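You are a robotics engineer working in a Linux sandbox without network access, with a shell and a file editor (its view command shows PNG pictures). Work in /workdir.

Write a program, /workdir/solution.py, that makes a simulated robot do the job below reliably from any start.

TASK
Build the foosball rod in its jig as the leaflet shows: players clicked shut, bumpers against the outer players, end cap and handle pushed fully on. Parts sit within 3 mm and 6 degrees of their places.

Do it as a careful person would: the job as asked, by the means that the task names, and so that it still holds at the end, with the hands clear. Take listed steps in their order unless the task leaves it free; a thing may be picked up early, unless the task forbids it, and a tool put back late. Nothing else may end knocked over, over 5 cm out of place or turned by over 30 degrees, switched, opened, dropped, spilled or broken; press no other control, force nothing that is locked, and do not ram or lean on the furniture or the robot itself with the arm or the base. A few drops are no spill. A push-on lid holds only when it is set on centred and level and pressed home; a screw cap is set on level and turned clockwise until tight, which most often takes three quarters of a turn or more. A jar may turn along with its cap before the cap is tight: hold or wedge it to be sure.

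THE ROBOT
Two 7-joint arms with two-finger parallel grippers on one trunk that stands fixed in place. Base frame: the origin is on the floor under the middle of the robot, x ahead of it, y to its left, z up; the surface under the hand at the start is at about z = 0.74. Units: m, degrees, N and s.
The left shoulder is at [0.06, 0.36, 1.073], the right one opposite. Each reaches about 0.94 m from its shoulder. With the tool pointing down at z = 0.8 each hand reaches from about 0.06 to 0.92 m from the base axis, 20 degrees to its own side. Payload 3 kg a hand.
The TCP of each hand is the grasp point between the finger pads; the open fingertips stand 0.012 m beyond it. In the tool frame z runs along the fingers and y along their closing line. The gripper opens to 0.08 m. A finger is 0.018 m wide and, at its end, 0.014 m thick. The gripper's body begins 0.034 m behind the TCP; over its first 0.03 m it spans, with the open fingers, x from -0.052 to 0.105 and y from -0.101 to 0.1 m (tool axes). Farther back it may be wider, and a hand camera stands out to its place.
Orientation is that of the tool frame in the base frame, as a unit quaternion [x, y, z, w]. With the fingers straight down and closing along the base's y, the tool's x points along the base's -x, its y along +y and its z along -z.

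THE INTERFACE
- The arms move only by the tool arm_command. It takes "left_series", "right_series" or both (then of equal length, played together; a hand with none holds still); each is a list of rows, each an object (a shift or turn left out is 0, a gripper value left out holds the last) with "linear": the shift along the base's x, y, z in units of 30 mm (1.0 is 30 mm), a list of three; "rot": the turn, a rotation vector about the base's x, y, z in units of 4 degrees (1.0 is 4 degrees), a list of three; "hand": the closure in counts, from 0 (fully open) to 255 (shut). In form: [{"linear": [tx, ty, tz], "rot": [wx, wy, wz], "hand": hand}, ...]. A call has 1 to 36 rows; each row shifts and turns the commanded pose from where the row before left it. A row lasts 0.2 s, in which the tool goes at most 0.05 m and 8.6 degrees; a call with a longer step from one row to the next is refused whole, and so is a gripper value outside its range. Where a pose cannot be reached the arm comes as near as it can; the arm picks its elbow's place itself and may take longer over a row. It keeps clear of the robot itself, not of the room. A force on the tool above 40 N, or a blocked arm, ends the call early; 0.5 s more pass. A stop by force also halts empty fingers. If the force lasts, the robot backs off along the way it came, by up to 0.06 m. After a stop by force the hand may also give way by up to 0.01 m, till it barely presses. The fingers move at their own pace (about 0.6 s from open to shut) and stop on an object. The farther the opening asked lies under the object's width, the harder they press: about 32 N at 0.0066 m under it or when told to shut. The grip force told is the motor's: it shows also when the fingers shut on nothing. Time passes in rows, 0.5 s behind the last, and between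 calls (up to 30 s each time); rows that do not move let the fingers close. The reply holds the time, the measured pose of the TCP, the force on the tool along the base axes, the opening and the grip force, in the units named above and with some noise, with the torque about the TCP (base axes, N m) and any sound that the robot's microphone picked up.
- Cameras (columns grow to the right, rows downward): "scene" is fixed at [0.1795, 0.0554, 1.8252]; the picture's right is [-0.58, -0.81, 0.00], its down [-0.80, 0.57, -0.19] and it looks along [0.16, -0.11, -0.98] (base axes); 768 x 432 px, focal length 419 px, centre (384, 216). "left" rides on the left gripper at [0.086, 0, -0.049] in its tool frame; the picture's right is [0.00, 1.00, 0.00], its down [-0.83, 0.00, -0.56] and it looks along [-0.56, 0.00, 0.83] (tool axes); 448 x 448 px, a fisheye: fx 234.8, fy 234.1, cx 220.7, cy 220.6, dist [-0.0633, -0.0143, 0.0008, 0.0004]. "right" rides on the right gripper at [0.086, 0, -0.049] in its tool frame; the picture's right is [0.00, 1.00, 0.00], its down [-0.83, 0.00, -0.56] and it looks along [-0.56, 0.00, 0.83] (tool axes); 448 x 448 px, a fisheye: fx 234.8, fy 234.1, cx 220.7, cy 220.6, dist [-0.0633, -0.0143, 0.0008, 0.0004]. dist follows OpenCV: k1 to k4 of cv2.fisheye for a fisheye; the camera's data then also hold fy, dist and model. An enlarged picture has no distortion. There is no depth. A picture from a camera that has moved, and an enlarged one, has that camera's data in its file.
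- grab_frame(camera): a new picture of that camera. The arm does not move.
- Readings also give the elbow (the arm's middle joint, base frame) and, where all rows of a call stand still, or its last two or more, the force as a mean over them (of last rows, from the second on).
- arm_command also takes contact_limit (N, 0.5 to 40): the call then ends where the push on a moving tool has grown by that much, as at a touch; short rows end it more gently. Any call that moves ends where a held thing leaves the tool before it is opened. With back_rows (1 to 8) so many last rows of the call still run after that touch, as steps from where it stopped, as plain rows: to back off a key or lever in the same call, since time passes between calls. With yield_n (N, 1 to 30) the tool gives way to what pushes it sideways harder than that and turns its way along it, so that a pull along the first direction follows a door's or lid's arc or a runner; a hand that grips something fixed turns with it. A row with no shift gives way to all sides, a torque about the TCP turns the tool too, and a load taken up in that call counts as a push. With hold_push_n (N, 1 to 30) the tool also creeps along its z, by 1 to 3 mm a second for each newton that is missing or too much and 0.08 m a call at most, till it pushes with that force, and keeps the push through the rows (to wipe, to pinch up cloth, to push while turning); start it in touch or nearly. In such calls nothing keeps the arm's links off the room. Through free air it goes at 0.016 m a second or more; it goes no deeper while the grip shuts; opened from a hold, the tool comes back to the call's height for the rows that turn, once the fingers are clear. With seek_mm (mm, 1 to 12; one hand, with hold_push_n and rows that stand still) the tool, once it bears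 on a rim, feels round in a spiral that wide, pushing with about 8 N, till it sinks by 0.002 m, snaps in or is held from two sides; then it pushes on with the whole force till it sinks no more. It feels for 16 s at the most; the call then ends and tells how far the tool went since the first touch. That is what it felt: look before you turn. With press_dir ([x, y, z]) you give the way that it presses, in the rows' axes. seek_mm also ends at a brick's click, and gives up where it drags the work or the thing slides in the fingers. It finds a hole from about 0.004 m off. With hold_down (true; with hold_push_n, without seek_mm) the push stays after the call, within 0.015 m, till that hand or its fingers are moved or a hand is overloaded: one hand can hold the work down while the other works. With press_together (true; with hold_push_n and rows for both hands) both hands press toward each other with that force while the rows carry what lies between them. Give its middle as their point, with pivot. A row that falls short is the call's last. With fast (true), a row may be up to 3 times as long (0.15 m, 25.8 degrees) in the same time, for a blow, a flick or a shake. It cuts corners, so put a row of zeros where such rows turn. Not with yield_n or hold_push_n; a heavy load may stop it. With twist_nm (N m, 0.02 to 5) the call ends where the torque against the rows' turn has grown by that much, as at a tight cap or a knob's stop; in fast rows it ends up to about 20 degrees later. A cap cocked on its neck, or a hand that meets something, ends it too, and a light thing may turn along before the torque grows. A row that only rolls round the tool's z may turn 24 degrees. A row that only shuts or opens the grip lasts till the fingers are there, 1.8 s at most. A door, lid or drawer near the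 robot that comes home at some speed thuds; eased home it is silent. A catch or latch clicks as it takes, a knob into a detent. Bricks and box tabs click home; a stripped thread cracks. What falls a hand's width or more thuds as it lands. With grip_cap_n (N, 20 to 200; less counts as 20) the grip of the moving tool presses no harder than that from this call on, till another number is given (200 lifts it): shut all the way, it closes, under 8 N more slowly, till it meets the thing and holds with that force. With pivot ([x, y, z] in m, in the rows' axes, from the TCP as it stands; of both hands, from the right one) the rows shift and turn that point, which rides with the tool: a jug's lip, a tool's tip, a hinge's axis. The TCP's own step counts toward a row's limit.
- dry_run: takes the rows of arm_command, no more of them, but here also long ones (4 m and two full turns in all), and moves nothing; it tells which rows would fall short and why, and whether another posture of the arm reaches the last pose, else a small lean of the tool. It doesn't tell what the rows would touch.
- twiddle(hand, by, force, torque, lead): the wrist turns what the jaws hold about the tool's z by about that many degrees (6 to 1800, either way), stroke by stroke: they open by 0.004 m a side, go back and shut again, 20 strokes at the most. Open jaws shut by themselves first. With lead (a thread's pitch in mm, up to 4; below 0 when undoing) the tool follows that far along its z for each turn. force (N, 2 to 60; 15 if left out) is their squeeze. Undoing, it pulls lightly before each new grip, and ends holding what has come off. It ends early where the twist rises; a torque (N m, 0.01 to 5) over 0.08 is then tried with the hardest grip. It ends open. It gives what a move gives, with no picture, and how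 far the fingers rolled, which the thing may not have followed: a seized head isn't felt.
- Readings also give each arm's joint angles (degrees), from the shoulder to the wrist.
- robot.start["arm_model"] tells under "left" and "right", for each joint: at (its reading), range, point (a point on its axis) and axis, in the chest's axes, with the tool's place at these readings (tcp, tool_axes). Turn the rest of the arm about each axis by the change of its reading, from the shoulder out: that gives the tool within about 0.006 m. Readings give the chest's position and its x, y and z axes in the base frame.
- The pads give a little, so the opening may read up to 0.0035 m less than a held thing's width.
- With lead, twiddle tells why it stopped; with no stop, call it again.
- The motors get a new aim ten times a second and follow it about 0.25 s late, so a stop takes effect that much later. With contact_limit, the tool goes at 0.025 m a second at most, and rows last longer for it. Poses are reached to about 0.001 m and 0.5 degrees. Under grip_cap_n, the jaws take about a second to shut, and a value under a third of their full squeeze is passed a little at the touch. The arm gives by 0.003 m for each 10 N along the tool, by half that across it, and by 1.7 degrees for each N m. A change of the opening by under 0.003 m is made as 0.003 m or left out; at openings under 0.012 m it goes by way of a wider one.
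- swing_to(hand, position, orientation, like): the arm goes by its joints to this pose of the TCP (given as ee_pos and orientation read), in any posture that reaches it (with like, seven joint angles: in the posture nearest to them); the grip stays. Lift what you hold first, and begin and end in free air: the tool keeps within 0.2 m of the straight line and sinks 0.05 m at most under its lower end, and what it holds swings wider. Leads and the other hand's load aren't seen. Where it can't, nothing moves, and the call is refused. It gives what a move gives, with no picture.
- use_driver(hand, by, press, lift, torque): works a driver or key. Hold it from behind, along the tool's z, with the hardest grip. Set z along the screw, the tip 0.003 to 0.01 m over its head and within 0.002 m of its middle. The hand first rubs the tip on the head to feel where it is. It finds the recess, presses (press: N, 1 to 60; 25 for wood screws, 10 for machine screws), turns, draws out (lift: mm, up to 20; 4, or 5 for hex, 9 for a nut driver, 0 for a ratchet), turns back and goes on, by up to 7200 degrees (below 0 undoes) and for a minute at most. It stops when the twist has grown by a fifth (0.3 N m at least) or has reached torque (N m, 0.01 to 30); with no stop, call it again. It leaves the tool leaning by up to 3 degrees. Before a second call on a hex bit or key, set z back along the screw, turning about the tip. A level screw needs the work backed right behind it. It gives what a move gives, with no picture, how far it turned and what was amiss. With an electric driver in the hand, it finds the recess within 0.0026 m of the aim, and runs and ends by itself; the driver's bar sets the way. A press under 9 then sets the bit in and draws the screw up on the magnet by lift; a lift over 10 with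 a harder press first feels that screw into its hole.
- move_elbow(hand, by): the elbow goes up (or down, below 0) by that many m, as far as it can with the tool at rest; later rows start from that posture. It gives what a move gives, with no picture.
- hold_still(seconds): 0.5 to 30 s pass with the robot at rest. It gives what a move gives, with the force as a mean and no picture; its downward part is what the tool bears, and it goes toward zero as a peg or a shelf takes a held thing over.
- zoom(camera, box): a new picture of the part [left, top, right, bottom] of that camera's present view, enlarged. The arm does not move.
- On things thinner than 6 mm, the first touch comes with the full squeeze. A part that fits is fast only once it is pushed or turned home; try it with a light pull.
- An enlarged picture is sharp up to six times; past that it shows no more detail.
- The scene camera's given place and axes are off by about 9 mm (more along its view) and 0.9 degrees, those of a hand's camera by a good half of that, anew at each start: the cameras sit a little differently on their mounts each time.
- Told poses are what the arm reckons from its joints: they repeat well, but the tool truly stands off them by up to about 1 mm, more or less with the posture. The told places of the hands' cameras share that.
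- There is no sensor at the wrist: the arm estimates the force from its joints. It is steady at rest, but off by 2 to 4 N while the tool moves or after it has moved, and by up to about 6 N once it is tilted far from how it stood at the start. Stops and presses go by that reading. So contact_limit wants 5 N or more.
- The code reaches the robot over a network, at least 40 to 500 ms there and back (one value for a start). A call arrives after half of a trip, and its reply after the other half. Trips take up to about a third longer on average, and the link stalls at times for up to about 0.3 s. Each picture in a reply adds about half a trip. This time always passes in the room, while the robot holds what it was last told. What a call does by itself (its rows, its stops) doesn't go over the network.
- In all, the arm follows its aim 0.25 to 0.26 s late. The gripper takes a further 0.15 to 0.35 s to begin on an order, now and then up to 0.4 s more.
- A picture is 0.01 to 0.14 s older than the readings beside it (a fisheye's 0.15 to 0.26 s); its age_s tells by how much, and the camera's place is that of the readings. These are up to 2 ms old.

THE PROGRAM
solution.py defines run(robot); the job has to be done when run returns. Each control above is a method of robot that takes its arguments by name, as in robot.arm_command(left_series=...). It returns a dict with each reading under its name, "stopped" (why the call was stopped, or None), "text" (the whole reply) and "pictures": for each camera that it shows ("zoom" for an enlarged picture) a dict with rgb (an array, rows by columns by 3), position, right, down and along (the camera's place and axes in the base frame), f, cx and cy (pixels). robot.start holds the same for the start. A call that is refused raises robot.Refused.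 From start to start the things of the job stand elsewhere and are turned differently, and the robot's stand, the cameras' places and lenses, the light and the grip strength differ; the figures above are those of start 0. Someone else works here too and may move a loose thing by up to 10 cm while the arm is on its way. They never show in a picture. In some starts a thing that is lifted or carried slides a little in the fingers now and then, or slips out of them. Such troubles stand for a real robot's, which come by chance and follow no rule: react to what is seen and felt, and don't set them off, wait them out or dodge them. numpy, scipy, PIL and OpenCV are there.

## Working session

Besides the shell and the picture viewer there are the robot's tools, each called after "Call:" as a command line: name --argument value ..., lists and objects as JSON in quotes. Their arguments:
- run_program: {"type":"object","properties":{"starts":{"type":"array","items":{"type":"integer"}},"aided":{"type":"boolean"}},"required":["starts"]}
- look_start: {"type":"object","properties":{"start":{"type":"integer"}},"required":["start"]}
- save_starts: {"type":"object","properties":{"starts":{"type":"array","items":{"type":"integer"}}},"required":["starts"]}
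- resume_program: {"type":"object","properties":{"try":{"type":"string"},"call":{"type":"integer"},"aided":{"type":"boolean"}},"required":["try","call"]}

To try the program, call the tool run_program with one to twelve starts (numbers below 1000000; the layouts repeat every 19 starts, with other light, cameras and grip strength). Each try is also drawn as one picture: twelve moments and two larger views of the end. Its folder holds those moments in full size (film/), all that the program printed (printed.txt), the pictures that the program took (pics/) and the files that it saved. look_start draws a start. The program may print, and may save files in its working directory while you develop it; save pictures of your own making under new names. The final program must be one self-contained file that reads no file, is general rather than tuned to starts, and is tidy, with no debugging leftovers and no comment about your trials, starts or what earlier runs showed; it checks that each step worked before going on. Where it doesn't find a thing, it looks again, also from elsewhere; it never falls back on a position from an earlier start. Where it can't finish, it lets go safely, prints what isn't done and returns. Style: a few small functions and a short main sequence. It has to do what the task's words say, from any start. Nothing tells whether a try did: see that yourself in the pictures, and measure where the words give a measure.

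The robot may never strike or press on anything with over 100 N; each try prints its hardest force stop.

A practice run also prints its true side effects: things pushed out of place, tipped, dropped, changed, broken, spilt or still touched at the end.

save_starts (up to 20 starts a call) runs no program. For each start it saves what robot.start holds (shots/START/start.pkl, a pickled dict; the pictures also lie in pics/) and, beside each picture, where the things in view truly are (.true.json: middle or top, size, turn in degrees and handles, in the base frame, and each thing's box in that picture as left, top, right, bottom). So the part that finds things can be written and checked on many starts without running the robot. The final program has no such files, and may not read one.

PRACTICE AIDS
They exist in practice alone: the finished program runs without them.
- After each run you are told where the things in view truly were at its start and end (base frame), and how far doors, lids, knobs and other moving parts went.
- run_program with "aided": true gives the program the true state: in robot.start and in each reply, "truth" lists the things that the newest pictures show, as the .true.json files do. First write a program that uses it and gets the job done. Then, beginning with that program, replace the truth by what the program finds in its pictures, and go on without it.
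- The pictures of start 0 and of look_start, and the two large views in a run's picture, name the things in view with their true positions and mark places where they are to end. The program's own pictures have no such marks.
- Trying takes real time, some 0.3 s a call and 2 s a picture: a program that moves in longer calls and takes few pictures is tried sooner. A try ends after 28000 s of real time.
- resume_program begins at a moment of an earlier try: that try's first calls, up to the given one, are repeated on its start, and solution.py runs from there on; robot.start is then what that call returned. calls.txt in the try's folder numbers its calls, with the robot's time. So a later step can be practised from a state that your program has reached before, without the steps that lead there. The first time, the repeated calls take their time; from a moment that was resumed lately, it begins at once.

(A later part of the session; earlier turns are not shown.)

```bash
cd /workdir && cat dev/vis.py
```

```text
from collections import namedtuple
from functools import cached_property, lru_cache
from itertools import product

import cv2
import numpy as np
from scipy.optimize import least_squares
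from scipy.spatial import ConvexHull
from scipy.spatial.transform import Rotation

MM = 0.001
TABLE = 0.74


def pose(x=0.0, y=0.0, z=0.0, yaw=0.0, pitch=0.0, roll=0.0):
    """A 4 x 4 frame from a place in metres and turns in degrees."""
    frame = np.eye(4)
    frame[:3, :3] = Rotation.from_euler("ZYX", [yaw, pitch, roll], degrees=True).as_matrix()
    frame[:3, 3] = x, y, z
    return frame


def nudge(vector):
    """The frame of a small shift and rotation vector."""
    frame = np.eye(4)
    frame[:3, :3] = Rotation.from_rotvec(vector[3:]).as_matrix()
    frame[:3, 3] = vector[:3]
    return frame


def apply(frame, points):
    return np.asarray(points, float) @ frame[:3, :3].T + frame[:3, 3]


inv = np.linalg.inv


def grid(low, high, step):
    """Places (x, y) all over a rectangle."""
    return np.mgrid[low[0]:high[0]:step, low[1]:high[1]:step].reshape(2, -1).T


def slab(outline, low, high):
    """Corners of a prism whose outline is given as (x, half width) pairs, in mm."""
    return np.array([(x, s * w, z) for x, w in outline for s in (-1, 1) for z in (low, high)], float)


def turned(profile, order=(0, 1, 2)):
    """Points of a body of revolution given as (place along the axis, radius) pairs, in mm."""
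    angles = np.linspace(0, 2 * np.pi, 20, endpoint=False)
    return np.array([(x, r * np.cos(a), r * np.sin(a)) for x, r in profile for a in angles])[:, order]


class Shape:
    """A thing made of coloured convex solids."""

    def __init__(self, name, *solids, step=1.5, plain=()):
        self.name, self.step, self.plain = name, step * MM, plain
        self.colours = np.array([colour for colour, _ in solids] + [""])
        self.solids = [points * MM for _, points in solids]
        self.low, self.high = np.vstack(self.solids).min(axis=0), np.vstack(self.solids).max(axis=0)
        self.planes, edges = [], []
        for index, points in enumerate(self.solids):
            hull = ConvexHull(points)
            self.planes.append(np.unique(hull.equations.round(7), axis=0))
            for face, corners in enumerate(hull.simplices):
                for k, other in enumerate(hull.neighbors[face]):
                    if other > face:
                        a, b = hull.points[np.delete(corners, k)]
                        edges.append([index, *a, *b, *hull.equations[face], *hull.equations[other]])
        self.edges = np.array(edges)

    def cast(self, origins, rays):
        """Which solid each ray meets first (-1 for none), and after how many ray lengths."""
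        which, depth = np.full(len(rays), -1), np.full(len(rays), np.inf)
        for index, planes in enumerate(self.planes):
            slope = rays @ planes[:, :3].T + 1e-12
            reach = -(origins @ planes[:, :3].T + planes[:, 3]) / slope
            enter = np.where(slope < 0, reach, 0).max(axis=1)
            hit = (enter < np.where(slope > 0, reach, np.inf).min(axis=1)) & (enter < depth)
            which[hit], depth[hit] = index, enter[hit]
        return which, depth

    def top(self, places):
        """The colours and the points of the upper surface over places (x, y); the colour is empty beside the shape."""
        which, depth = self.cast(np.insert(places, 2, 1, axis=1), np.tile([0, 0, -1], (len(places), 1)))
        return self.colours[which], np.insert(places, 2, 1 - depth, axis=1)

    @cached_property
    def skin(self):
        """Points all over the upper surface, and their colours."""
        colours, points = self.top(grid(self.low[:2] + 0.3 * MM, self.high[:2], 1.5 * MM))
        return points[colours != ""], colours[colours != ""]

    def outline(self, eye):
        """Points on the colour borders seen from the eye, their outward directions and both colours."""
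        facing = [self.edges[:, k:k + 4] @ np.append(eye, 1) > 0 for k in (7, 11)]
        edges = self.edges[facing[0] != facing[1]]
        counts = np.ceil(np.linalg.norm(edges[:, 4:7] - edges[:, 1:4], axis=1) / self.step).astype(int)
        edges = np.repeat(edges, counts, axis=0)
        along = edges[:, 4:7] - edges[:, 1:4]
        points = edges[:, 1:4] + along * np.concatenate([(np.arange(n) + 0.5) / n for n in counts])[:, None]
        out = np.cross(along, points - eye)
        out *= (np.sign((out * (edges[:, 7:10] + edges[:, 11:14])).sum(axis=1)) / np.linalg.norm(out, axis=1))[:, None]
        inner, _ = self.cast(eye, points - 0.2 * MM * out - eye)
        outer, depth = self.cast(eye, points + 0.6 * MM * out - eye)
        inside, outside = self.colours[edges[:, 0].astype(int)], self.colours[outer]
        keep = (self.colours[inner] == inside) & (inside != outside) & (depth > 0.98)
        return points[keep], out[keep], inside[keep], outside[keep]


def ramp(values, zero, one):
    return np.clip((values - zero) / (one - zero), 0, 1)


def colour_maps(rgb):
    """How much each pixel looks like each colour, judged against the grey of the table."""
    logs = np.log(cv2.GaussianBlur(rgb, (0, 0), 0.7) + 4)
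    warm, golden = logs[..., 0] - logs[..., 1], logs[..., 1] - logs[..., 2]
    for _ in range(3):
        tint = np.hypot(warm, golden) + (logs[..., 1] < np.log(60))
        grey = tint <= max(0.22, np.percentile(tint, 1))
        warm, golden = warm - np.median(warm[grey]), golden - np.median(golden[grey])
    bright = np.exp(logs.max(axis=2) - np.median(logs.max(axis=2)[grey]))
    wood = ramp(warm, 0.06, 0.18) * ramp(golden, 0.1, 0.26)
    return {
        "green": ramp(-warm, 0.2, 0.6),
        "wood": wood,
        "nest": wood,
        "stripe": ramp(golden + 0.6 * warm, 0.15, 0.5) * ramp(warm, -0.5, -0.2),
        "yellow": ramp(golden - 1.5 * warm, 0.15, 0.4) * ramp(warm, 0.0, 0.1) * ramp(bright, 0.6, 0.9),
        "red": ramp(warm - golden, -0.05, 0.1) * ramp(warm, 0.2, 0.35),
        "black": ramp(bright, 0.7, 0.45) * ramp(np.hypot(warm, golden), 0.45, 0.25),
    }


def sample(image, spots):
    """The values of an image at a list or a grid of pixel places."""
    grid = spots.reshape(len(spots), -1, 2).astype(np.float32)
    return cv2.remap(image, grid, None, cv2.INTER_LINEAR).reshape(spots.shape[:-1] + image.shape[2:])


class View:
    """A picture of a hand camera, with the camera's frame."""

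    def __init__(self, picture, mount):
        self.lens = picture
        self.rgb = picture["rgb"].astype(np.float32)
        self.maps = colour_maps(self.rgb)
        self.unexplained = {colour: image.copy() for colour, image in self.maps.items()}
        rows, columns = np.indices(self.rgb.shape[:2])
        self.clear = ((np.hypot(columns - picture["cx"], rows - picture["cy"]) < 215) & (rows < 385)).astype(np.float32)
        axes = np.column_stack([picture["right"], picture["down"], picture["along"]])
        self.frame = nudge([*picture["position"], *Rotation.from_matrix(axes).as_rotvec()]) @ mount

    def project(self, points):
        """Pixels of points given in the camera's frame."""
        lens = self.lens
        off_axis = np.hypot(points[..., 0], points[..., 1]) + 1e-12
        angle = np.minimum(np.arctan2(off_axis, points[..., 2]), 1.5)
        radius = angle * np.polyval([*lens["dist"][::-1], 1], angle ** 2)
        return points[..., :2] * (radius / off_axis)[..., None] * [lens["f"], lens["fy"]] + [lens["cx"] - 0.5, lens["cy"] - 0.5]

    def values(self, image, points):
        """What one of the view's maps holds at points given in the base frame."""
        return sample(image, self.project(apply(inv(self.frame), points)))

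    def blank(self, images, shape, frame, margin):
        """Wipe a shape out of some of the view's maps."""
        covered = np.zeros(self.clear.shape, np.uint8)
        for index in range(len(shape.solids)):
            edges = shape.edges[shape.edges[:, 0] == index]
            points = np.linspace(edges[:, 1:4], edges[:, 4:7], 6).reshape(-1, 3)
            pixels = self.project(apply(inv(self.frame) @ frame, points))
            cv2.fillConvexPoly(covered, cv2.convexHull(np.rint(pixels).astype(np.int32)), 1)
        covered = cv2.dilate(covered, np.ones((2 * margin + 1,) * 2, np.uint8))
        for image in images:
            image[covered > 0] = 0

    def hide(self, shape, frame, margin=1):
        """Leave out from now on what a shape covers."""
        self.blank([self.clear], shape, frame, margin)

    def borders(self, shape, placed, reach):
        """Where the colour borders of a shape, placed in the camera's frame, show within reach (m) of their places."""
        points, out, inside, outside = shape.outline(inv(placed)[:3, 3])
        spots = self.project(apply(placed, points))
        seen = sample(self.clear, spots) > 0.5
        if not seen.any():
            return np.zeros((0, 3)), np.zeros((0, 2)), np.zeros((0, 2)), np.zeros(0)
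        points, out, inside, outside, spots = (a[seen] for a in (points, out, inside, outside, spots))
        normals = self.project(apply(placed, points + MM * out)) - spots
        scale = np.linalg.norm(normals, axis=1, keepdims=True)
        normals /= scale
        span = np.maximum(reach / MM * scale, 1.5)
        offsets = np.arange(-np.ceil(span.max()) - 2.5, np.ceil(span.max()) + 3, 0.5)
        lines = spots[:, None] + offsets[:, None] * normals[:, None]
        rgb = sample(self.rgb, lines)
        slope = np.linalg.norm(rgb[:, 5:-3] - rgb[:, 3:-5], axis=2)
        change = np.zeros_like(slope)
        for colour, image in self.maps.items():
            side = (inside == colour).astype(float) - (outside == colour)
            if side.any():
                amount = sample(image, lines)
                change += side[:, None] * (amount[:, :-8] - amount[:, 8:])
        plain = np.isin(inside, shape.plain)
        change[plain] = np.maximum(change[plain], 0.3)
        offsets = offsets[4:-4]
        score = slope * np.clip(change, 0, 0.6) * np.exp(-0.7 * (offsets / span) ** 2) * (abs(offsets) <= span)
        rows, best = np.arange(len(points)), score.argmax(axis=1).clip(1, len(offsets) - 2)
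        before, peak, after = (slope[rows, best + k] for k in (-1, 0, 1))
        shift = np.clip((after - before) / np.maximum(2 * (2 * peak - before - after), 1e-3), -1, 1)
        spots = spots + (offsets[best] + 0.5 * shift)[:, None] * normals
        return points, normals, spots, ramp(score[rows, best], 1.0, 8.0)


def refine(shape, frame, views, slack, mount_slack=(0,) * 6, reaches=(5, 3, 2, 1.2, 0.8)):
    """Fit a shape's frame to the views, by the given slack (mm, degrees) along and about its axes.

    Returns the frame, the share of its borders that the views confirm, and the correction of the camera's mount.
    """
    scale = np.concatenate([slack, mount_slack]) * np.tile([MM] * 3 + [np.radians(1)] * 3, 2)
    state = np.zeros(12)

    def placed(view, state):
        return inv(view.frame @ nudge(state[6:] * scale[6:])) @ frame @ nudge(state[:6] * scale[:6])

    def errors(state):
        return np.concatenate([((view.project(apply(placed(view, state), points)) - spots) * normals).sum(axis=1)
                               for view, (points, normals, spots, _) in zip(views, found)])

    for reach in reaches:
        found = [view.borders(shape, placed(view, state), reach * MM) for view in views]
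        trust = np.concatenate([f[3] for f in found])
        base = errors(state)
        slopes = np.column_stack([(errors(state + 1e-3 * e) - base) / 1e-3 if s else 0 * base
                                  for e, s in zip(np.eye(12), scale)])
        step = np.zeros(12)
        for width in np.geomspace(3 * reach, 0.5 * reach + 0.2, 6):
            weights = trust / (1 + ((base + slopes @ step) / width) ** 2) ** 2 * 0.5
            step = np.linalg.solve(slopes.T * weights @ slopes + np.eye(12), -slopes.T * weights @ base - state)
        state += step
    share = (trust * (abs(errors(state)) < 1.2)).sum() / max(len(trust), 20)
    return frame @ nudge(state[:6] * scale[:6]), share, nudge(state[6:] * scale[6:])


def search(shape, views, table, height, yaws, step=3 * MM):
    """Frames, best first, at which a shape lying flat matches the colours that are not yet explained in the views."""
    plane = apply(table, np.moveaxis(np.mgrid[-0.19:0.42:step, -0.645:0.645:step, height:height + 0.5:1][..., 0], 0, -1))
    colours = [c for c in views[0].maps if c in shape.colours and c not in ("stripe", "nest")]
    maps, total = 0, 1e-3
    for view in views:
        points = apply(inv(view.frame), plane)
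        pixels, distance = view.project(points), np.linalg.norm(points, axis=2)
        weight = sample(view.clear, pixels) * (distance < 0.55) / distance ** 8
        maps, total = maps + weight * np.array([sample(view.unexplained[c], pixels) for c in colours]), total + weight
    maps = (maps / total).astype(np.float32)
    radius = int(np.linalg.norm(np.maximum(-shape.low, shape.high)[:2]) / step) + 4
    places = np.mgrid[-radius:radius + 1, -radius:radius + 1].reshape(2, -1).T * step
    labels = shape.top(places)[0].reshape(2 * radius + 1, -1)
    labels[labels == "nest"] = "wood"
    around = cv2.dilate(np.uint8(labels != ""), np.ones((7, 7), np.uint8)) * (labels == "")
    weights = np.sqrt([(labels == c).sum() for c in colours])
    kernels = [np.float32(((labels == c) / w ** 2 - around / around.sum()) * w / weights.sum()) for c, w in zip(colours, weights)]
    scores = np.zeros((len(yaws), *plane.shape[:2]), np.float32)
    for score, yaw in zip(scores, yaws):
        turn = cv2.getRotationMatrix2D((radius, radius), float(yaw), 1)
        for image, kernel in zip(maps, kernels):
            score += cv2.filter2D(image, -1, cv2.warpAffine(kernel, turn, kernel.shape), borderType=cv2.BORDER_CONSTANT)
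    best, turns, found = scores.max(axis=0), scores.argmax(axis=0), []
    while len(found) < 12 and (best.max() > 0.25 or not found):
        cell = np.unravel_index(best.argmax(), best.shape)
        found.append((best[cell], pose(*plane[cell][:2], TABLE, yaws[turns[cell]])))
        best[np.linalg.norm(plane - plane[cell], axis=2) < 0.45 * max(shape.high - shape.low)] = 0
    return found


def find_leaflet(views, rod_rest):
    """The frame of the lower edge of the leaflet, a bright sheet that leans back behind the rod's rest."""
    def border(inset):
        spots = [(inset, y) for y in np.linspace(-0.2, 0.2, 15)]
        spots += [(up, side * (0.21 - inset)) for up in (0.015, 0.035, 0.055, 0.075) for side in (-1, 1)]
        return [(0.45 * up, y, 0.89 * up + 3 * MM) for up, y in spots]

    places = apply(rod_rest, np.mgrid[0.04:0.22:0.004, -0.25:0.25:0.008, 0:1].reshape(3, -1).T)
    shades = [np.log(cv2.GaussianBlur(view.rgb, (0, 0), 1).sum(axis=2) + 10) for view in views]
    found = []
    for yaw in np.arange(-27, 28, 1.5):
        inner, outer = (places[:, None] + apply(pose(yaw=yaw), border(inset)) for inset in (5 * MM, -5 * MM))
        scores = sum(np.clip(view.values(shade, inner) - view.values(shade, outer), -0.2, 0.2).mean(axis=1)
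                     for view, shade in zip(views, shades))
        found.append((scores.max() / (0.2 * len(views)), pose(*places[scores.argmax()], yaw)))
    return max(found, key=lambda candidate: candidate[0])


def player(name, *extras):
    """A player half, with its origin under the groove's middle and its head towards +x."""
    return Shape(name, ("black", slab([(-64, 11), (-51, 11)], 0, 11)), ("green", slab([(-51, 7), (-29, 9)], 0, 11)),
                 ("white", slab([(-29, 11), (-12, 13)], 0, 11)), ("green", slab([(22, 5), (25, 5)], 0, 11)), *extras)


def head(*profile):
    return "green", turned(profile, (1, 2, 0)) + [31, 0, 0]


def channel(name, length, width):
    """A parts rest: a floor between two rails."""
    rail = slab([(-length / 2, 2), (length / 2, 2)], 0, 7.5)
    return Shape(name, ("wood", slab([(-length / 2, width / 2), (length / 2, width / 2)], 0, 5)),
                 *[("wood", rail + [0, s * (width / 2 - 2), 0]) for s in (-1, 1)], step=2.5)


PITCH, FLOOR, HALF, TIP = 130 * MM, 30 * MM, 11 * MM, 342 * MM
BACK = player("player back", ("green", slab([(-12, 15), (-6, 15)], 0, 11)), ("green", slab([(-6, 15), (6, 15)], 0, 5)),
              ("green", slab([(6, 15), (17, 15), (22, 10)], 0, 11)), head((0, 9), (11, 9)))
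FRONT = player("player front", ("green", slab([(-12, 15), (17, 15), (22, 10)], 0, 11)), head((0, 9), (7, 9), (11, 5)),
               *[("stripe", slab([(-10.5, 2.2), (19.5, 2.2)], 11, 11.1) + [0, y, 0]) for y in (-8, 0, 8)])
BUMPER = Shape("bumper", ("black", turned([(-11, 9.5), (-9, 12), (9, 12), (11, 9.5)])))
CAP = Shape("end cap", ("yellow", turned([(-12, 7), (-9, 10.5), (11, 10.5), (12, 9.5)])))
HANDLE = Shape("handle", ("red", turned([(-47.5, 9.5), (-45, 13), (-39, 15), (10, 15), (33, 14)])),
               ("red", turned([(33, 14), (41, 15), (46, 15), (47.5, 13.5)])))
ROD = Shape("rod", ("steel", turned([(-289.5, 6), (340, 6), (342, 4.8)], (1, 0, 2))),
            ("black", turned([(-339.5, 6.05), (-289.5, 6.05)], (1, 0, 2))),
            ("steel", turned([(-342, 4.8), (-339.5, 6)], (1, 0, 2))),
            *[("steel", turned([(s * 16, 6), (s * 18, 8.5), (s * 21.5, 8.5)], (1, 0, 2))) for s in (-1, 1)],
            step=2, plain=("steel",))
JIG = Shape("jig", ("wood", slab([(-75.5, 174.5), (51.5, 174.5)], 0, 13.7)),
            *[(colour, slab(outline, low, high) + [0, y, 0]) for y in (-130, 0, 130) for colour, outline, low, high in (
                ("wood", [(-69.5, 16.4), (-50, 16.4)], 13.7, 35.6), ("wood", [(-50, 14), (27, 14)], 13.7, 29.9),
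                ("nest", [(-48, 14), (22, 14)], 29.9, 30), ("wood", [(27, 14.4), (45.5, 14.4)], 13.7, 35.6))],
            step=2.5, plain=("nest",))
ROD_REST = Shape("rod rest", ("wood", slab([(-13, 210), (13, 210)], 0, 6)),
                 *[("wood", slab([(-26, 10), (26, 10)], 0, 24) + [0, y, 0]) for y in (-220, 220)], step=3)
RESTS = channel("short rest", 170, 26), channel("long rest", 200, 29)
LEAFLET = Shape("leaflet", *[("paper", slab([(x - 4, 216), (200, 216)], 0, 2 * x + 10)) for x in range(0, 140, 5)])
```

```bash
cd /workdir && ls runs | tail -8 && cat runs/026_start0/log.txt | cut -c1-190 | tail -120
```

```text
025_start0
025_start11
025_start18
026_start0
026_start11
026_start14
026_start18
026_start5
[192 271s]   fit take bumper d [-0.5 -0.7  0.   0.6  0.   0. ] share 0.76 err [ 1.1  0.1 -0. ] yaw 0.2 tilt 90
[197 276s]   feel 8 False r left [-0.   0.1  0. ] F [1.  1.2 0.3]
[200 280s] lay_down bumper [-120.  -80.   12.   90.    0.    0.]
[203 285s]   feel 6 True r left [-0.3 -1.1  0.5] F [1.1 1.7 0.9]
[207 289s] take bumper [ 13.1 267.8  17.  -84.    0.    0. ] left grip [-2.  0.] open 40 slide [0. 0. 0.]
[213 299s]   fit take bumper d [ 1.6 -0.1  0.  -0.2  0.   0. ] share 0.56 err [-0.2 -2.3 -0. ] yaw 0.3 tilt 90
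[215 302s]   feel 8 False l left [-0.7  0.5  0.2] F [ 0.4 -1.9  0.6]
[218 305s] lay_down bumper [-60. 260.  12. -90.   0.   0.]
[221 310s]   feel 6 False l left [0.2 0.3 0.7] F [ 1.3 -2.4  2.5]
[274 392s]   new bumper [ -84.8 -348.9   12.  -159.2    0.     0. ] err [  33.8 -269.2    0. ] yaw 20.8 tilt 90
[285 413s] STEP rod
[293 426s]   fit grip_rod rod d [-1.8  0.2  0.  -0.2  0.   0. ] share 0.66 err [-0.1  0.6  0. ] yaw 0.4 tilt 90
[295 429s]   feel 8 False l left [-0.1 -0.2  0.4] F [ 0.6 -3.2  0.6]
[297 432s]   feel 8 False r left [-0.4 -0.   0.1] F [ 0.3 -2.3 -0.1]
[301 437s]   fit lay_rod rod d [ 1.1 -1.3  0.   0.2  0.  -0. ] share 0.86 err [ 1.  -1.5  1.1] yaw 0.2 tilt 90
[301 437s]   fit jig_in jig d [ 1.3 -0.4 -0.1 -0.1  0.   0. ] share 0.92 
[302 437s]   fit lay_rod rod d [ 0.7  0.5  0.  -0.2  0.   0. ] share 0.82 err [-0.4  0.9  0.9] yaw 0.0 tilt 90
[302 437s]   fit jig_in jig d [-0.3  1.5  0.5 -0.   0.   0. ] share 0.61 
[304 441s]   feel 8 True l left [0.  0.2 2. ] F [ 0.6 -2.9  1.6] r left [ 0.1 -0.4  1.7] F [ 0.7 -2.2 -1.9]
[306 443s] STEP player front
[306 443s] take player front [-114.  -201.4    0.    10.9    0.     0. ] right grip [18.  0.] open 46 slide [0. 0. 0.]
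[312 453s]   fit take player front d [1.3 0.  0.  0.  0.  0. ] share 0.79 err [ 0.9 -0.3  0.5] yaw -0.4 tilt 0
[317 458s]   feel 8 False r left [ 0.1  0.1 -0.2] F [-0.4 -0.5  0.2]
[323 466s]   fit look_at_load player front d [-1.2 -0.1 -0.7 -0.5 -0.9 -0.2] share 0.78 err [ 0.8 -0.4 -0.6] yaw 0.2 tilt 0
[323 466s]   fit jig_in jig d [0.  0.1 0.4 0.  0.  0. ] share 0.92 
[325 468s]   feel 7 True r left [0.3 0.3 3.1] F [ 1.6  0.4 -1.1]
[331 477s]   note stopped in row 12 (right hand): the force on the tool changed by as much as was asked; the commanded pose now lies on the row's line, as far along as the tool got ['heard: 
[331 477s]   feel 30 True r left [ 0.8  0.6 12.2] F [ 1.9 -2.1  0.4]
[335 480s]   fit sits player front d [ 1.1 -0.2 -0.2  0.4 -0.8 -0.4] share 0.82 err [ 0.8 -0.6 -0.8] yaw 0.4 tilt 0
[335 480s]   fit jig_in jig d [ 0.1 -0.5  0.  -0.1  0.   0. ] share 0.89 
[335 480s] STEP player front
[335 480s] take player front [ -63.6 -271.5    0.    31.     0.     0. ] right grip [18.  0.] open 46 slide [0. 0. 0.]
[340 486s]   fit take player front d [ 0.8  0.3  0.  -0.   0.   0. ] share 0.81 err [ 0.7 -0.1  0.5] yaw 0.3 tilt 0
[343 490s]   feel 8 False r left [0.1 0.1 0.3] F [ 1.8 -0.1 -0.2]
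[349 497s]   fit look_at_load player front d [-0.2 -0.3 -0.4 -0.1 -1.   0. ] share 0.81 err [-0.  -1.  -0.4] yaw -0.4 tilt 0
[349 497s]   fit jig_in jig d [-0.  -0.   0.8  0.   0.   0. ] share 0.85 
[351 500s]   feel 7 True r left [0.4 0.2 3. ] F [-0.8 -1.5  0.6]
[357 508s]   note stopped in row 12 (right hand): the force on the tool changed by as much as was asked; the commanded pose now lies on the row's line, as far along as the tool got ['heard: 
[357 508s]   feel 30 True r left [ 0.8  0.1 12.2] F [ 1.6 -0.1  0.1]
[361 511s]   fit sits player front d [ 0.7  0.   0.4  0.1 -0.5  0.4] share 0.80 err [ 0.4 -0.4 -0.2] yaw 0.0 tilt 0
[361 511s]   fit jig_in jig d [ 0.2 -0.4  0.6  0.2  0.   0. ] share 0.88 
[361 511s] STEP player front
[361 511s] take player front [ -58.8 -420.7    0.   -71.     0.     0. ] right grip [18.  0.] open 46 slide [0. 0. 0.]
[364 515s]   gone bumper [ -84.8 -348.9   12.  -159.2    0.     0. ]
[366 517s]   fit take player front d [ 0.8  1.1  0.  -0.5  0.   0. ] share 0.82 err [ 0.4 -0.4  0.5] yaw -0.9 tilt 0
[368 520s]   feel 8 False r left [ 0.1  0.2 -0.1] F [ 0.1 -2.  -3.4]
[374 527s]   fit look_at_load player front d [ 0.2 -0.8 -0.1  1.4 -1.  -0.1] share 0.81 err [ 0.9 -0.3 -0.2] yaw 0.3 tilt 0
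[374 527s]   fit jig_in jig d [-0.  -0.1  0.8 -0.   0.   0. ] share 0.87 
[376 530s]   feel 7 True r left [0.  0.6 3.4] F [ 0.4 -1.  -0.7]
[382 539s]   note stopped in row 11 (right hand): the force on the tool changed by as much as was asked; the commanded pose now lies on the row's line, as far along as the tool got ['heard: 
[382 539s]   feel 30 True r left [ 0.9 -0.1 12.2] F [0.1 1.1 1.7]
[386 541s]   fit sits player front d [ 0.9  1.   0.1 -0.5 -0.2 -1.2] share 0.85 err [ 0.6  0.8 -0.5] yaw 0.5 tilt 0
[386 541s]   fit jig_in jig d [0.9 0.8 0.2 0.  0.  0. ] share 0.89 
[386 541s] STEP left bumper
[386 541s] take bumper [-59.8 262.2  12.  -83.3   0.    0. ] left grip [-2.  0.] open 40 slide [0. 0. 0.]
[390 549s]   new bumper [-117.6  -52.5   12.    94.7    0.     0. ] err [ 1.2 27.2  0. ] yaw 4.7 tilt 90
[392 551s]   fit take bumper d [ 0.9  0.3  0.  -2.8  0.   0. ] share 0.65 err [ 0.1 -1.6  0. ] yaw 1.8 tilt 90
[394 554s]   feel 8 False l left [-0.4 -0.2  0.2] F [-0.5 -2.5  1.5]
[401 562s]   fit hold_rod rod d [ 0.6 -0.5  0.  -0.1  0.   0. ] share 0.68 err [ 0.4 -0.8  0. ] yaw -0.1 tilt 90
[403 565s]   feel 8 False r left [0.1 0.4 0.1] F [ 1.  -0.4 -0.4]
[409 571s]   fit look_at_load bumper d [-1.2 -0.4  0.2 -0.  -0.4  0. ] share 0.83 err [-0.2 -0.2  0.8] yaw 6.5 tilt 90
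[409 571s]   fit thread rod d [ 1.6  0.2  0.  -0.1  0.   0. ] share 0.81 err [1.9 0.2 0. ] yaw 0.3 tilt 90
[413 576s]   feel 10 False l left [ 0.2 -0.4 -0. ] F [ 0.5 -1.1 -1.1]
[415 587s]   feel 8 True l left [-4.  -1.   0.1] F [ 0.7  1.  -0.5]
[421 594s] STEP right bumper
[421 594s] take bumper [-118.7  -78.3   12.    92.     0.     0. ] right grip [-2.  0.] open 40 slide [0. 0. 0.]
[425 601s]   gone bumper [-117.6  -52.5   12.    94.7    0.     0. ]
[427 602s]   fit take bumper d [ 0.9 -0.6  0.  -2.8  0.   0. ] share 0.73 err [0.8 1.6 0. ] yaw 0.1 tilt 90
[430 606s]   feel 8 False r left [ 0.5 -0.1 -0.4] F [0.4 0.9 0.4]
[437 614s]   fit hold_rod rod d [ 0.6 -0.1  0.  -0.2  0.   0. ] share 0.50 err [ 0.9 -0.1  0. ] yaw 0.1 tilt 90
[439 617s]   feel 8 False l left [ 0.3 -0.4  0.1] F [-1.5 -2.7  2. ]
[444 624s]   fit look_at_load bumper d [-2.5 -0.2  1.9  0.  -1.1 -0. ] share 0.85 err [ 0.1 -1.   0.2] yaw 0.4 tilt 90
[444 624s]   fit thread rod d [0.4 0.4 0.  0.  0.  0. ] share 0.30 err [0.1 0.  1. ] yaw -0.0 tilt 90
[446 627s]   feel 10 False r left [-0.1  0.1  0. ] F [ 1.8 -2.9 -0.5]
[448 638s]   feel 8 True r left [-5.3  0.3  0.1] F [ 0.1 -2.3 -2.4]
[454 645s] STEP end cap
[454 645s] take end cap [-59.1 362.   10.5 -90.    0.    0. ] left grip [0. 0.] open 37 slide [0. 0. 0.]
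[458 652s]   gone end cap [-59.1 362.   10.5 -90.    0.    0. ]
[458 652s]   new end cap [-52.  278.7  10.5 -86.    0.    0. ] err [-0.1 -0.7 -0.5] yaw 0.9 tilt 90
[458 652s] PRINT end cap: the end cap does not lie as expected
[458 652s] recover 
[464 658s] take end cap [-52.  278.7  10.5 -86.    0.    0. ] left grip [0. 0.] open 30 slide [0. 0. 0.]
[469 664s]   fit take end cap d [ 1.2  0.   0.  -0.5  0.   0. ] share 0.67 err [-0.4 -2.3 -0.5] yaw -1.6 tilt 90
[471 666s]   feel 8 False l left [-0.3  0.2  0.3] F [-1.5 -2.   1.9]
[478 675s]   fit hold_rod rod d [ 1.1 -0.8  0.  -0.   0.   0. ] share 0.62 err [ 0.8 -1.1  0. ] yaw -0.0 tilt 90
[481 678s]   feel 8 False r left [-0.3 -0.5  0.4] F [1.9 0.  0. ]
[487 684s]   fit look_at_load end cap d [-0.8 -0.1  0.2 -0.  -0.4  0. ] share 0.65 err [-0.1 -1.6  0.1] yaw -7.9 tilt 90
[487 684s]   fit thread rod d [0.6 0.  0.  0.  0.  0. ] share 0.86 err [0.9 0.  1. ] yaw 0.4 tilt 90
[491 689s]   feel 10 False l left [ 0.1 -0.1 -0.2] F [-0.6 -1.5  0.5]
[492 691s]   feel 18 False l left [-3.5  0.1 -0.4] F [0.6 8.5 2.9]
[498 698s] STEP handle
[498 698s] take handle [ 119.5 -400.6   15.    90.     0.     0. ] right grip [0. 0.] open 46 slide [0. 0. 0.]
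[504 707s]   fit take handle d [ 0.7  0.   0.  -0.3  0.   0. ] share 0.62 err [0.5 1.2 0. ] yaw 0.4 tilt 90
[507 710s]   feel 8 False r left [-0.4 -0.7 -0.1] F [ 2.3 -1.1 -0.2]
[514 720s]   fit hold_rod rod d [ 1.  -0.   0.   0.2  0.   0. ] share 0.47 err [ 1.3 -0.   0. ] yaw 0.5 tilt 90
[516 723s]   feel 8 False l left [ 0.2  0.2 -0.4] F [-0.6 -2.1  1.1]
[520 727s]   fit look_at_load handle d [-0.8 -0.3 -0.1  0.1 -0.5 -0. ] share 0.38 err [-0.4 -1.  -0.2] yaw -1.8 tilt 90
[520 727s]   fit thread rod d [0. 0. 0. 0. 0. 0.] share 0.00 err [-0.3 -1.4  0. ] yaw -0.0 tilt 90
[525 733s]   feel 10 False r left [-1.2 -0.  -0.8] F [-0.7 -1.4 -2.2]
[526 736s]   note None ['heard: snap']
[526 736s]   feel 24 False r left [-6.1  0.1  1.5] F [  2.6 -21.3  -1.3]
[532 743s] STEP pressing the ends on
[536 750s]   feel 8 False l left [-0.6  0.1  0. ] F [-0.3 -2.1  2.3]
[540 756s]   feel 8 False r left [ 0.7 -0.4  0.1] F [ 1.9  0.5 -0.2]
[541 763s] PRINT pressing the ends on: the arm fell short
[541 763s] recover 
[551 775s]   feel 8 False l left [-0.4  0.6  0.2] F [-0.6 -1.   1.3]
[552 776s] PRINT pressing the ends on: the arm fell short
[552 776s] recover 
[562 788s]   feel 8 False l left [ 0.3 -0.3  0.4] F [ 0.5 -2.5  1.1]
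[566 794s]   feel 8 False r left [ 0.5  0.1 -0.9] F [ 2.1 -2.5  0.2]
[567 801s] PRINT pressing the ends on: the arm fell short
[567 801s] recover 
[577 814s]   feel 8 False l left [-0.2  0.  -0.7] F [ 1.  -2.1  1.8]
[578 815s] PRINT pressing the ends on: the arm fell short
[578 815s] recover 
[588 828s]   feel 8 False l left [0.4 0.2 0.7] F [ 2.3 -1.6  0.9]
[592 833s]   feel 8 False r left [-0.   0.4 -0.1] F [ 0.2 -0.6 -0.1]
[593 840s]   feel 30 False l left [ 0.1 -0.3  0. ] F [ 0.1 -0.3  1. ] r left [-0.1  0.2 -0.4] F [ 2.3 -2.9 -1.2]
[596 849s] END
```

```bash
cd /workdir && cat runs/026_start0/log.txt | cut -c1-170 | head -75; echo ------; grep -n "PRINT\|STEP\|^\[.*take \|lay_down\|gone\|new " runs/026_start5/log.txt | grep -v "fit take" | cut -c1-150 | head -80
```

```text
[0 0s] STEP finding the jig
[3 6s]   fit find_jig jig d [4.6 0.7 0.  0.3 0.  0. ] share 0.88 
[16 26s]   fit calibrate jig d [-4.2 -0.7  0.  -0.   0.   0. ] share 0.85 
[16 26s]   fit calibrate jig d [-0. -0.  0.  0.  0.  0.] share 0.87 
[16 26s] STEP finding the jig
[29 48s]   fit calibrate jig d [-0.5 -0.3  0.  -0.4  0.   0. ] share 0.82 
[29 48s]   fit calibrate jig d [-0. -0.  0. -0.  0.  0.] share 0.84 
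[29 48s] STEP finding the parts
[44 68s]   new player back [ 30.6 433.8   0.  179.4   0.    0. ] err [-1.5  0.3  0. ] yaw 0.4 tilt 0
[44 68s]   new player back [-119.7  265.     0.  -171.4    0.     0. ] err [ 0.  -0.5  0. ] yaw 0.5 tilt 0
[44 68s]   new player back [-127.1  379.5    0.    14.3    0.     0. ] err [-0.8 -0.7  0. ] yaw 0.2 tilt 0
[44 68s]   new player front [ -58.5 -420.8    0.   -71.3    0.     0. ] err [0.2 0.3 0.5] yaw -0.3 tilt 0
[44 68s]   new player front [-114.5 -201.1    0.    10.7    0.     0. ] err [-0.6  0.3  0.5] yaw -0.3 tilt 0
[44 68s]   new player front [ -60.7 -277.2    0.    24.2    0.     0. ] err [-0.1 -0.5  0.5] yaw 0.2 tilt 0
[44 68s]   new handle [  33.3 -329.9   20.    99.     0.     0. ] err [-0.2 -0.2 -0. ] yaw -1.0 tilt 90
[44 68s]   new end cap [  6.  352.8  15.5 -85.2   0.    0. ] err [-0.1 -0.6 -0.5] yaw -0.2 tilt 89
[44 68s]   new bumper [  16.  -228.4   17.    97.4    0.     0. ] err [-0.4  0.2 -0. ] yaw -1.6 tilt 90
[44 68s]   new bumper [ 13.2 266.4  17.  -84.5   0.    0. ] err [ 0.1 -1.  -0. ] yaw 0.5 tilt 90
[44 68s] STEP player back
[44 68s] take player back [-119.7  265.     0.  -171.4    0.     0. ] left grip [2.5 0. ] open 46 slide [0. 0. 0.]
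[49 80s]   fit take player back d [ 0.6  0.8  0.  -0.3  0.   0. ] share 0.68 err [-1.5 -1.2  0. ] yaw 0.4 tilt 0
[51 82s]   feel 8 False l left [ 0.4 -0.4  0.2] F [ 0.8 -1.2  2. ]
[54 86s] lay_down player back [-120.  -80.    0.  -90.    0.    0.]
[57 92s]   feel 6 False l left [ 0.2 -0.2  1. ] F [ 0.  -1.8  4.9]
[61 96s] take player back [-120.7  -79.5    0.   -89.8    0.     0. ] right grip [2.5 0. ] open 46 slide [0. 0. 0.]
[67 108s]   fit take player back d [-0.4 -0.7  0.  -0.1  0.   0. ] share 0.71 err [-0.3  0.7  0. ] yaw -0.2 tilt 0
[70 112s]   feel 8 False r left [-0.3  0.6 -0.1] F [-1.2 -0.8 -2.4]
[76 120s]   fit look_at_load player back d [ 2.1 -0.  -0.  -0.1 -0.9  0.1] share 0.66 err [ 0.8  0.3 -1. ] yaw 0.1 tilt 0
[76 120s]   fit jig_in jig d [-0.1  0.5  0.8  0.   0.   0. ] share 0.86 
[78 123s]   feel 7 True r left [1.  0.2 2.3] F [-0.3 -0.5 -0.2]
[83 127s]   fit sits player back d [ 1.   0.5 -0.7 -0.2 -1.1 -0.2] share 0.77 err [ 0.6  0.2 -0.9] yaw -0.2 tilt 0
[83 127s]   fit jig_in jig d [ 0.1  0.2  0.7 -0.   0.   0. ] share 0.85 
[83 127s] STEP player back
[83 127s] take player back [-128.3  380.7    0.    14.     0.     0. ] left grip [2.5 0. ] open 46 slide [0. 0. 0.]
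[89 136s]   fit take player back d [0.3 0.2 0.  0.  0.  0. ] share 0.75 err [ 0.5 -0.   0. ] yaw -0.1 tilt 0
[93 140s]   feel 8 False l left [-0.4 -0.4 -0.2] F [-0.4 -1.6  1.5]
[99 148s]   fit look_at_load player back d [ 0.9 -0.1 -0.1 -0.2 -0.8  0. ] share 0.64 err [ 1.  -0.3 -0.5] yaw -0.1 tilt 0
[99 148s]   fit jig_in jig d [-0.4 -0.1  0.4  0.   0.   0. ] share 0.87 
[104 153s]   feel 7 True l left [ 0.6 -0.4  2.6] F [ 1.2 -1.6  3.6]
[109 158s]   fit sits player back d [ 0.6 -0.  -0.8  0.2 -0.9  0.1] share 0.76 err [ 0.8 -0.2 -1. ] yaw 0.6 tilt 0
[109 158s]   fit jig_in jig d [-0.2 -0.3 -0.1  0.   0.   0. ] share 0.86 
[109 158s] STEP player back
[109 158s] take player back [  30.8  434.2    0.  -179.9    0.     0. ] left grip [-57.   0.] open 38 slide [0. 0. 0.]
[114 167s]   fit take player back d [ 1.5  0.9  0.  -0.2  0.   0. ] share 0.65 err [-2.1 -0.9  0. ] yaw 0.5 tilt 0
[117 171s]   feel 8 False l left [-0.8  0.1 -0.1] F [ 1.5 -3.6  0.6]
[120 174s] lay_down player back [ 40. 440.   0. -45.   0.   0.]
[123 181s]   feel 6 False l left [ 0.5 -0.6  0.9] F [ 0.2 -2.1  1.7]
[127 185s] take player back [ 37.6 439.5   0.  -45.8   0.    0. ] left grip [2.5 0. ] open 46 slide [0. 0. 0.]
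[132 190s]   fit take player back d [0.9 0.4 0.  0.  0.  0. ] share 0.77 err [ 0.4 -1.2  0. ] yaw 0.1 tilt 0
[134 193s]   feel 8 False l left [ 0.2  0.4 -0.9] F [ 0.6 -1.2  2.1]
[140 200s]   fit look_at_load player back d [ 0.1 -0.1 -0.2  0.3 -0.7  0. ] share 0.72 err [ 1.9 -0.1 -0.7] yaw 0.7 tilt 0
[140 200s]   fit jig_in jig d [ 0.6 -0.3 -0.2  0.1  0.   0. ] share 0.87 
[142 203s]   feel 7 True l left [1.1 0.2 2.4] F [ 0.4 -1.9  1.3]
[147 207s]   fit sits player back d [ 0.3 -0.2  0.3  0.2 -0.2 -0.5] share 0.76 err [-0.2 -0.3  0.2] yaw 0.5 tilt 0
[147 207s]   fit jig_in jig d [ 1.5 -0.2  0.1  0.2  0.   0. ] share 0.90 
[147 207s] STEP making room for the rod
[147 207s] take handle [  33.3 -329.9   20.    99.     0.     0. ] right grip [0. 0.] open 46 slide [0. 0. 0.]
[153 217s]   fit take handle d [-0.1 -0.   0.  -0.3  0.   0. ] share 0.59 err [-0.1  0.7 -0. ] yaw -1.4 tilt 90
[157 222s]   feel 8 False r left [-0.4  0.1  0. ] F [1.5 0.2 0.8]
[160 225s] lay_down handle [ 120. -400.   15.   90.    0.    0.]
[163 230s]   feel 6 True r left [-0.5  0.4  0.6] F [ 0.  -0.3 -0.1]
[167 234s] take end cap [  6.8 351.8  15.5 -84.    0.    0. ] left grip [0. 0.] open 37 slide [0. 0. 0.]
[173 246s]   fit take end cap d [ 1.3 -0.5  0.  -1.6  0.   0. ] share 0.65 err [-0.5 -2.1 -0.5] yaw -1.0 tilt 89
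[176 249s]   feel 8 False l left [ 0.1 -0.6  0.5] F [-0.7 -1.8  1.1]
[179 252s] lay_down end cap [-60.  360.   10.5 -90.    0.    0. ]
[182 257s]   feel 6 True l left [ 0.1 -0.   1.2] F [-0.1 -2.3  1.5]
[186 260s] take bumper [  16.3 -227.4   17.    98.9    0.     0. ] right grip [-2.  0.] open 40 slide [0. 0. 0.]
[192 271s]   fit take bumper d [-0.5 -0.7  0.   0.6  0.   0. ] share 0.76 err [ 1.1  0.1 -0. ] yaw 0.2 tilt 90
[197 276s]   feel 8 False r left [-0.   0.1  0. ] F [1.  1.2 0.3]
[200 280s] lay_down bumper [-120.  -80.   12.   90.    0.    0.]
[203 285s]   feel 6 True r left [-0.3 -1.1  0.5] F [1.1 1.7 0.9]
[207 289s] take bumper [ 13.1 267.8  17.  -84.    0.    0. ] left grip [-2.  0.] open 40 slide [0. 0. 0.]
[213 299s]   fit take bumper d [ 1.6 -0.1  0.  -0.2  0.   0. ] share 0.56 err [-0.2 -2.3 -0. ] yaw 0.3 tilt 90
[215 302s]   feel 8 False l left [-0.7  0.5  0.2] F [ 0.4 -1.9  0.6]
[218 305s] lay_down bumper [-60. 260.  12. -90.   0.   0.]
------
1:[0 0s] STEP finding the jig
5:[16 31s] STEP finding the jig
8:[29 57s] STEP finding the parts
9:[44 82s]   new player back [-80.3 495.7   0.  104.2   0.    0. ] err [ 1.2 -0.3  0. ] yaw 0.2 tilt 0
10:[44 82s]   new player back [-135.8  336.     0.    91.7    0.     0. ] err [ 1.2 -0.4  0. ] yaw -0.3 tilt 0
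11:[44 82s]   new player back [-117.5  112.2    0.    71.5    0.     0. ] err [ 1.4 -1.6  0. ] yaw 0.6 tilt 0
12:[44 82s]   new player front [-117.5 -321.     0.   -88.     0.     0. ] err [-0.1 -0.4  0.5] yaw 0.1 tilt 0
13:[44 82s]   new player front [-141.3 -470.     0.  -120.3    0.     0. ] err [-0.4 -0.1  0.5] yaw -0.3 tilt 0
14:[44 82s]   new player front [-138.6  -69.6    0.   -49.3    0.     0. ] err [ 0.4 -0.9  0.5] yaw -0.3 tilt 0
15:[44 82s]   new handle [ -29.6 -333.4   20.    73.2    0.     0. ] err [ 0.2 -0.7 -0. ] yaw -1.8 tilt 90
16:[44 82s]   new end cap [ 36.2 339.8  15.5 -82.7   0.    0. ] err [ 0.8  0.4 -0.5] yaw 7.3 tilt 89
17:[44 82s]   new bumper [ 37.2 252.9  17.  -91.    0.    0. ] err [ 0.8 -0.5 -0. ] yaw -1.0 tilt 90
18:[44 82s]   new bumper [  -2.  -234.2   17.    73.2    0.     0. ] err [-0.2 -0.5 -0. ] yaw 0.2 tilt 90
19:[44 82s] STEP player back
20:[44 82s] take player back [-117.5  112.2    0.    71.5    0.     0. ] right grip [-57.   0.] open 38 slide [0. 0. 0.]
22:[50 98s] PRINT player back: the player back is no longer under the hand
24:[56 106s] PRINT player back: there is no way to take the player back
26:[62 129s] PRINT player back: there is no way to take the player back
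28:[68 156s] take player back [-118.6  113.2    0.    71.6    0.     0. ] right grip [-57.   0.] open 38 slide [0. 0. 0.]
29:[71 160s]   gone player back [-118.6  113.2    0.    71.6    0.     0. ]
30:[71 160s]   new player back [-157.2   58.1    0.    70.8    0.     0. ] err [-0.4 -0.7  0. ] yaw -0.2 tilt 0
31:[71 160s] PRINT player back: the player back does not lie as expected
33:[77 168s] take player back [-157.2   58.1    0.    70.8    0.     0. ] right grip [2.5 0. ] open 46 slide [0. 0. 0.]
34:[80 171s]   new player back [-136.9  337.4    0.    91.7    0.     0. ] err [0.1 1.1 0. ] yaw -0.3 tilt 0
42:[102 201s] STEP player back
43:[102 201s] take player back [-136.9  337.4    0.    91.7    0.     0. ] left grip [2.5 0. ] open 46 slide [0. 0. 0.]
51:[123 237s] STEP player back
52:[152 312s]   new bumper [-119.1 -264.2   12.    11.6    0.     0. ] err [-117.3  -30.6   -5. ] yaw 28.6 tilt 90
53:[164 342s]   new player back [-79.8 497.    0.  104.1   0.    0. ] err [1.7 1.  0. ] yaw 0.1 tilt 0
54:[164 342s] take player back [-79.8 497.    0.  104.1   0.    0. ] left grip [2.5 0. ] open 46 slide [0. 0. 0.]
62:[186 377s] STEP making room for the rod
63:[186 377s] take handle [ -29.5 -332.9   20.    73.8    0.     0. ] right grip [0. 0.] open 46 slide [0. 0. 0.]
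64:[190 387s]   gone bumper [-119.1 -264.2   12.    11.6    0.     0. ]
67:[197 397s] lay_down handle [  60. -400.   15.   90.    0.    0.]
69:[204 407s] take bumper [ 37.1 253.4  17.  -86.1   0.    0. ] left grip [-2.  0.] open 40 slide [0. 0. 0.]
72:[215 428s] lay_down bumper [-60. 260.  12. -90.   0.   0.]
74:[222 438s] take bumper [  -2.2 -233.4   17.    73.6    0.     0. ] right grip [-2.  0.] open 40 slide [0. 0. 0.]
75:[226 448s]   gone player front [-139.4  -68.9    0.   -49.4    0.     0. ]
78:[235 460s] lay_down bumper [-120. -200.   12.   90.    0.    0.]
80:[242 470s]   new player front [-139.6  -67.7    0.   -49.6    0.     0. ] err [-0.6  1.1  0.5] yaw -0.6 tilt 0
81:[242 470s] take player front [-139.6  -67.7    0.   -49.6    0.     0. ] right grip [18.  0.] open 46 slide [0. 0. 0.]
84:[255 492s] lay_down player front [-140.  -60.    0.   90.    0.    0.]
86:[262 506s] STEP rod
95:[286 545s] STEP player front
96:[286 545s] take player front [-139.8  -59.4    0.    89.9    0.     0. ] right grip [18.  0.] open 46 slide [0. 0. 0.]
103:[309 584s] PRINT player front: the arm fell short
105:[315 592s] PRINT player front: the arm fell short
107:[321 600s] take player front [  0.8 130.   42.5   0.1  -0.1   0. ] left grip [18.  0.] open 46 slide [0. 0. 0.]
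114:[350 648s] PRINT player front: the arm fell short
116:[353 653s] PRINT player front: the arm fell short
118:[359 661s] take player front [  1.5 130.8  41.3  -0.2  -0.1   0.1] left grip [18.  0.] open 46 slide [0. 0. 0.]
124:[381 692s] PRINT player front: the arm fell short
126:[384 697s] PRINT player front: the arm fell short
128:[390 704s] take player front [  1.4 130.7  41.4  -0.   -0.    0.1] left grip [18.  0.] open 46 slide [0. 0. 0.]
134:[413 737s] PRINT player front: the arm fell short
136:[416 741s] PRINT player front: the arm fell short
138:[422 749s] take player front [  1.7 130.9  41.6  -0.3  -0.    0. ] left grip [18.  0.] open 46 slide [0. 0. 0.]
144:[444 780s] PRINT player front: the arm fell short
146:[447 784s] PRINT player front: the arm fell short
147:[447 784s] PRINT Not done: player front and what follows it.
```

```bash
cd /workdir && sed -n 95,125p runs/026_start5/log.txt | cut -c1-170; sed -n 300,316p runs/026_start5/calls.txt | cut -c1-250; ls runs/026_start5 | head -20
```

```text
[286 545s] STEP player front
[286 545s] take player front [-139.8  -59.4    0.    89.9    0.     0. ] right grip [18.  0.] open 46 slide [0. 0. 0.]
[292 556s]   fit take player front d [ 0.2  0.1  0.  -0.   0.   0. ] share 0.79 err [-0.  -0.7  0.5] yaw -0.1 tilt 0
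[294 559s]   feel 8 False r left [-0.4 -0.3  0.2] F [-1.  -0.6  3.6]
[300 568s]   fit look_at_load player front d [ 0.3  0.1 -0.3 -0.1 -1.  -0.5] share 0.77 err [ 0.3 -0.4 -0.3] yaw 0.1 tilt 0
[300 568s]   fit jig_in jig d [ 0.3 -0.2  0.1  0.1  0.   0. ] share 0.90 
[303 574s]   feel 7 True r left [0.5 0.2 4.4] F [-1.2 -0.3  3.9]
[309 584s]   note None ['heard: snap']
[309 584s] PRINT player front: the arm fell short
[309 584s] recover 
[315 592s] PRINT player front: the arm fell short
[315 592s] recover 
[321 600s] take player front [  0.8 130.   42.5   0.1  -0.1   0. ] left grip [18.  0.] open 46 slide [0. 0. 0.]
[327 613s]   fit take player front d [0.1 0.8 0.  0.6 0.  0. ] share 0.75 err [0.5 0.3 1. ] yaw -0.2 tilt 0
[331 619s]   feel 8 False l left [-0.3  0.1 -0.1] F [-0.8 -0.8  1.7]
[337 626s]   fit look_at_load player front d [ 1.3  0.5 -1.3  0.2 -0.7 -0.2] share 0.77 err [ 1.5  0.9 -0.2] yaw 0.3 tilt 0
[337 626s]   fit jig_in jig d [-0.5  0.2  0.3  0.   0.   0. ] share 0.55 
[341 632s]   feel 7 False l left [0.7 0.1 3. ] F [-4.1 -0.6  5.7]
[347 643s]   feel 30 True l left [ 0.1 -0.4 12.6] F [-3.5  1.5  3.7]
[350 648s] PRINT player front: the arm fell short
[350 648s] recover 
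[353 653s] PRINT player front: the arm fell short
[353 653s] recover 
[359 661s] take player front [  1.5 130.8  41.3  -0.2  -0.1   0.1] left grip [18.  0.] open 46 slide [0. 0. 0.]
[364 666s]   fit take player front d [ 0.1 -0.3  0.   0.7  0.   0. ] share 0.78 err [ 0.3  1.  -0.3] yaw 0.5 tilt 0
[366 670s]   feel 8 False l left [ 0.1 -0.5 -0. ] F [-2.1  1.7  0.4]
[372 677s]   fit look_at_load player front d [ 0.2  0.6 -0.7  0.1 -0.5  0. ] share 0.76 err [ 1.1  1.  -0.1] yaw 0.1 tilt 0
[372 677s]   fit jig_in jig d [-0.5  0.3 -0.  -0.   0.   0. ] share 0.56 
[375 682s]   feel 7 True l left [ 0.5 -0.   3.4] F [-1.4  0.6  0.7]
[381 692s] PRINT player front: the arm fell short
[381 692s] recover 
300 568.8 s grab_frame
301 570.2 s arm_command
302 571.3 s arm_command
303 573.6 s arm_command
304 575.1 s arm_command
305 576.5 s arm_command
306 577.7 s arm_command
307 579.1 s arm_command
308 580.4 s arm_command
309 583.6 s arm_command
310 584.9 s arm_command
311 586.4 s arm_command
312 587.5 s arm_command
313 589.7 s arm_command
314 591.2 s arm_command
315 592.2 s arm_command
316 593.5 s arm_command
calls.txt
film
film.png
log.txt
looks.pkl
pics
printed.txt
solution.py
```

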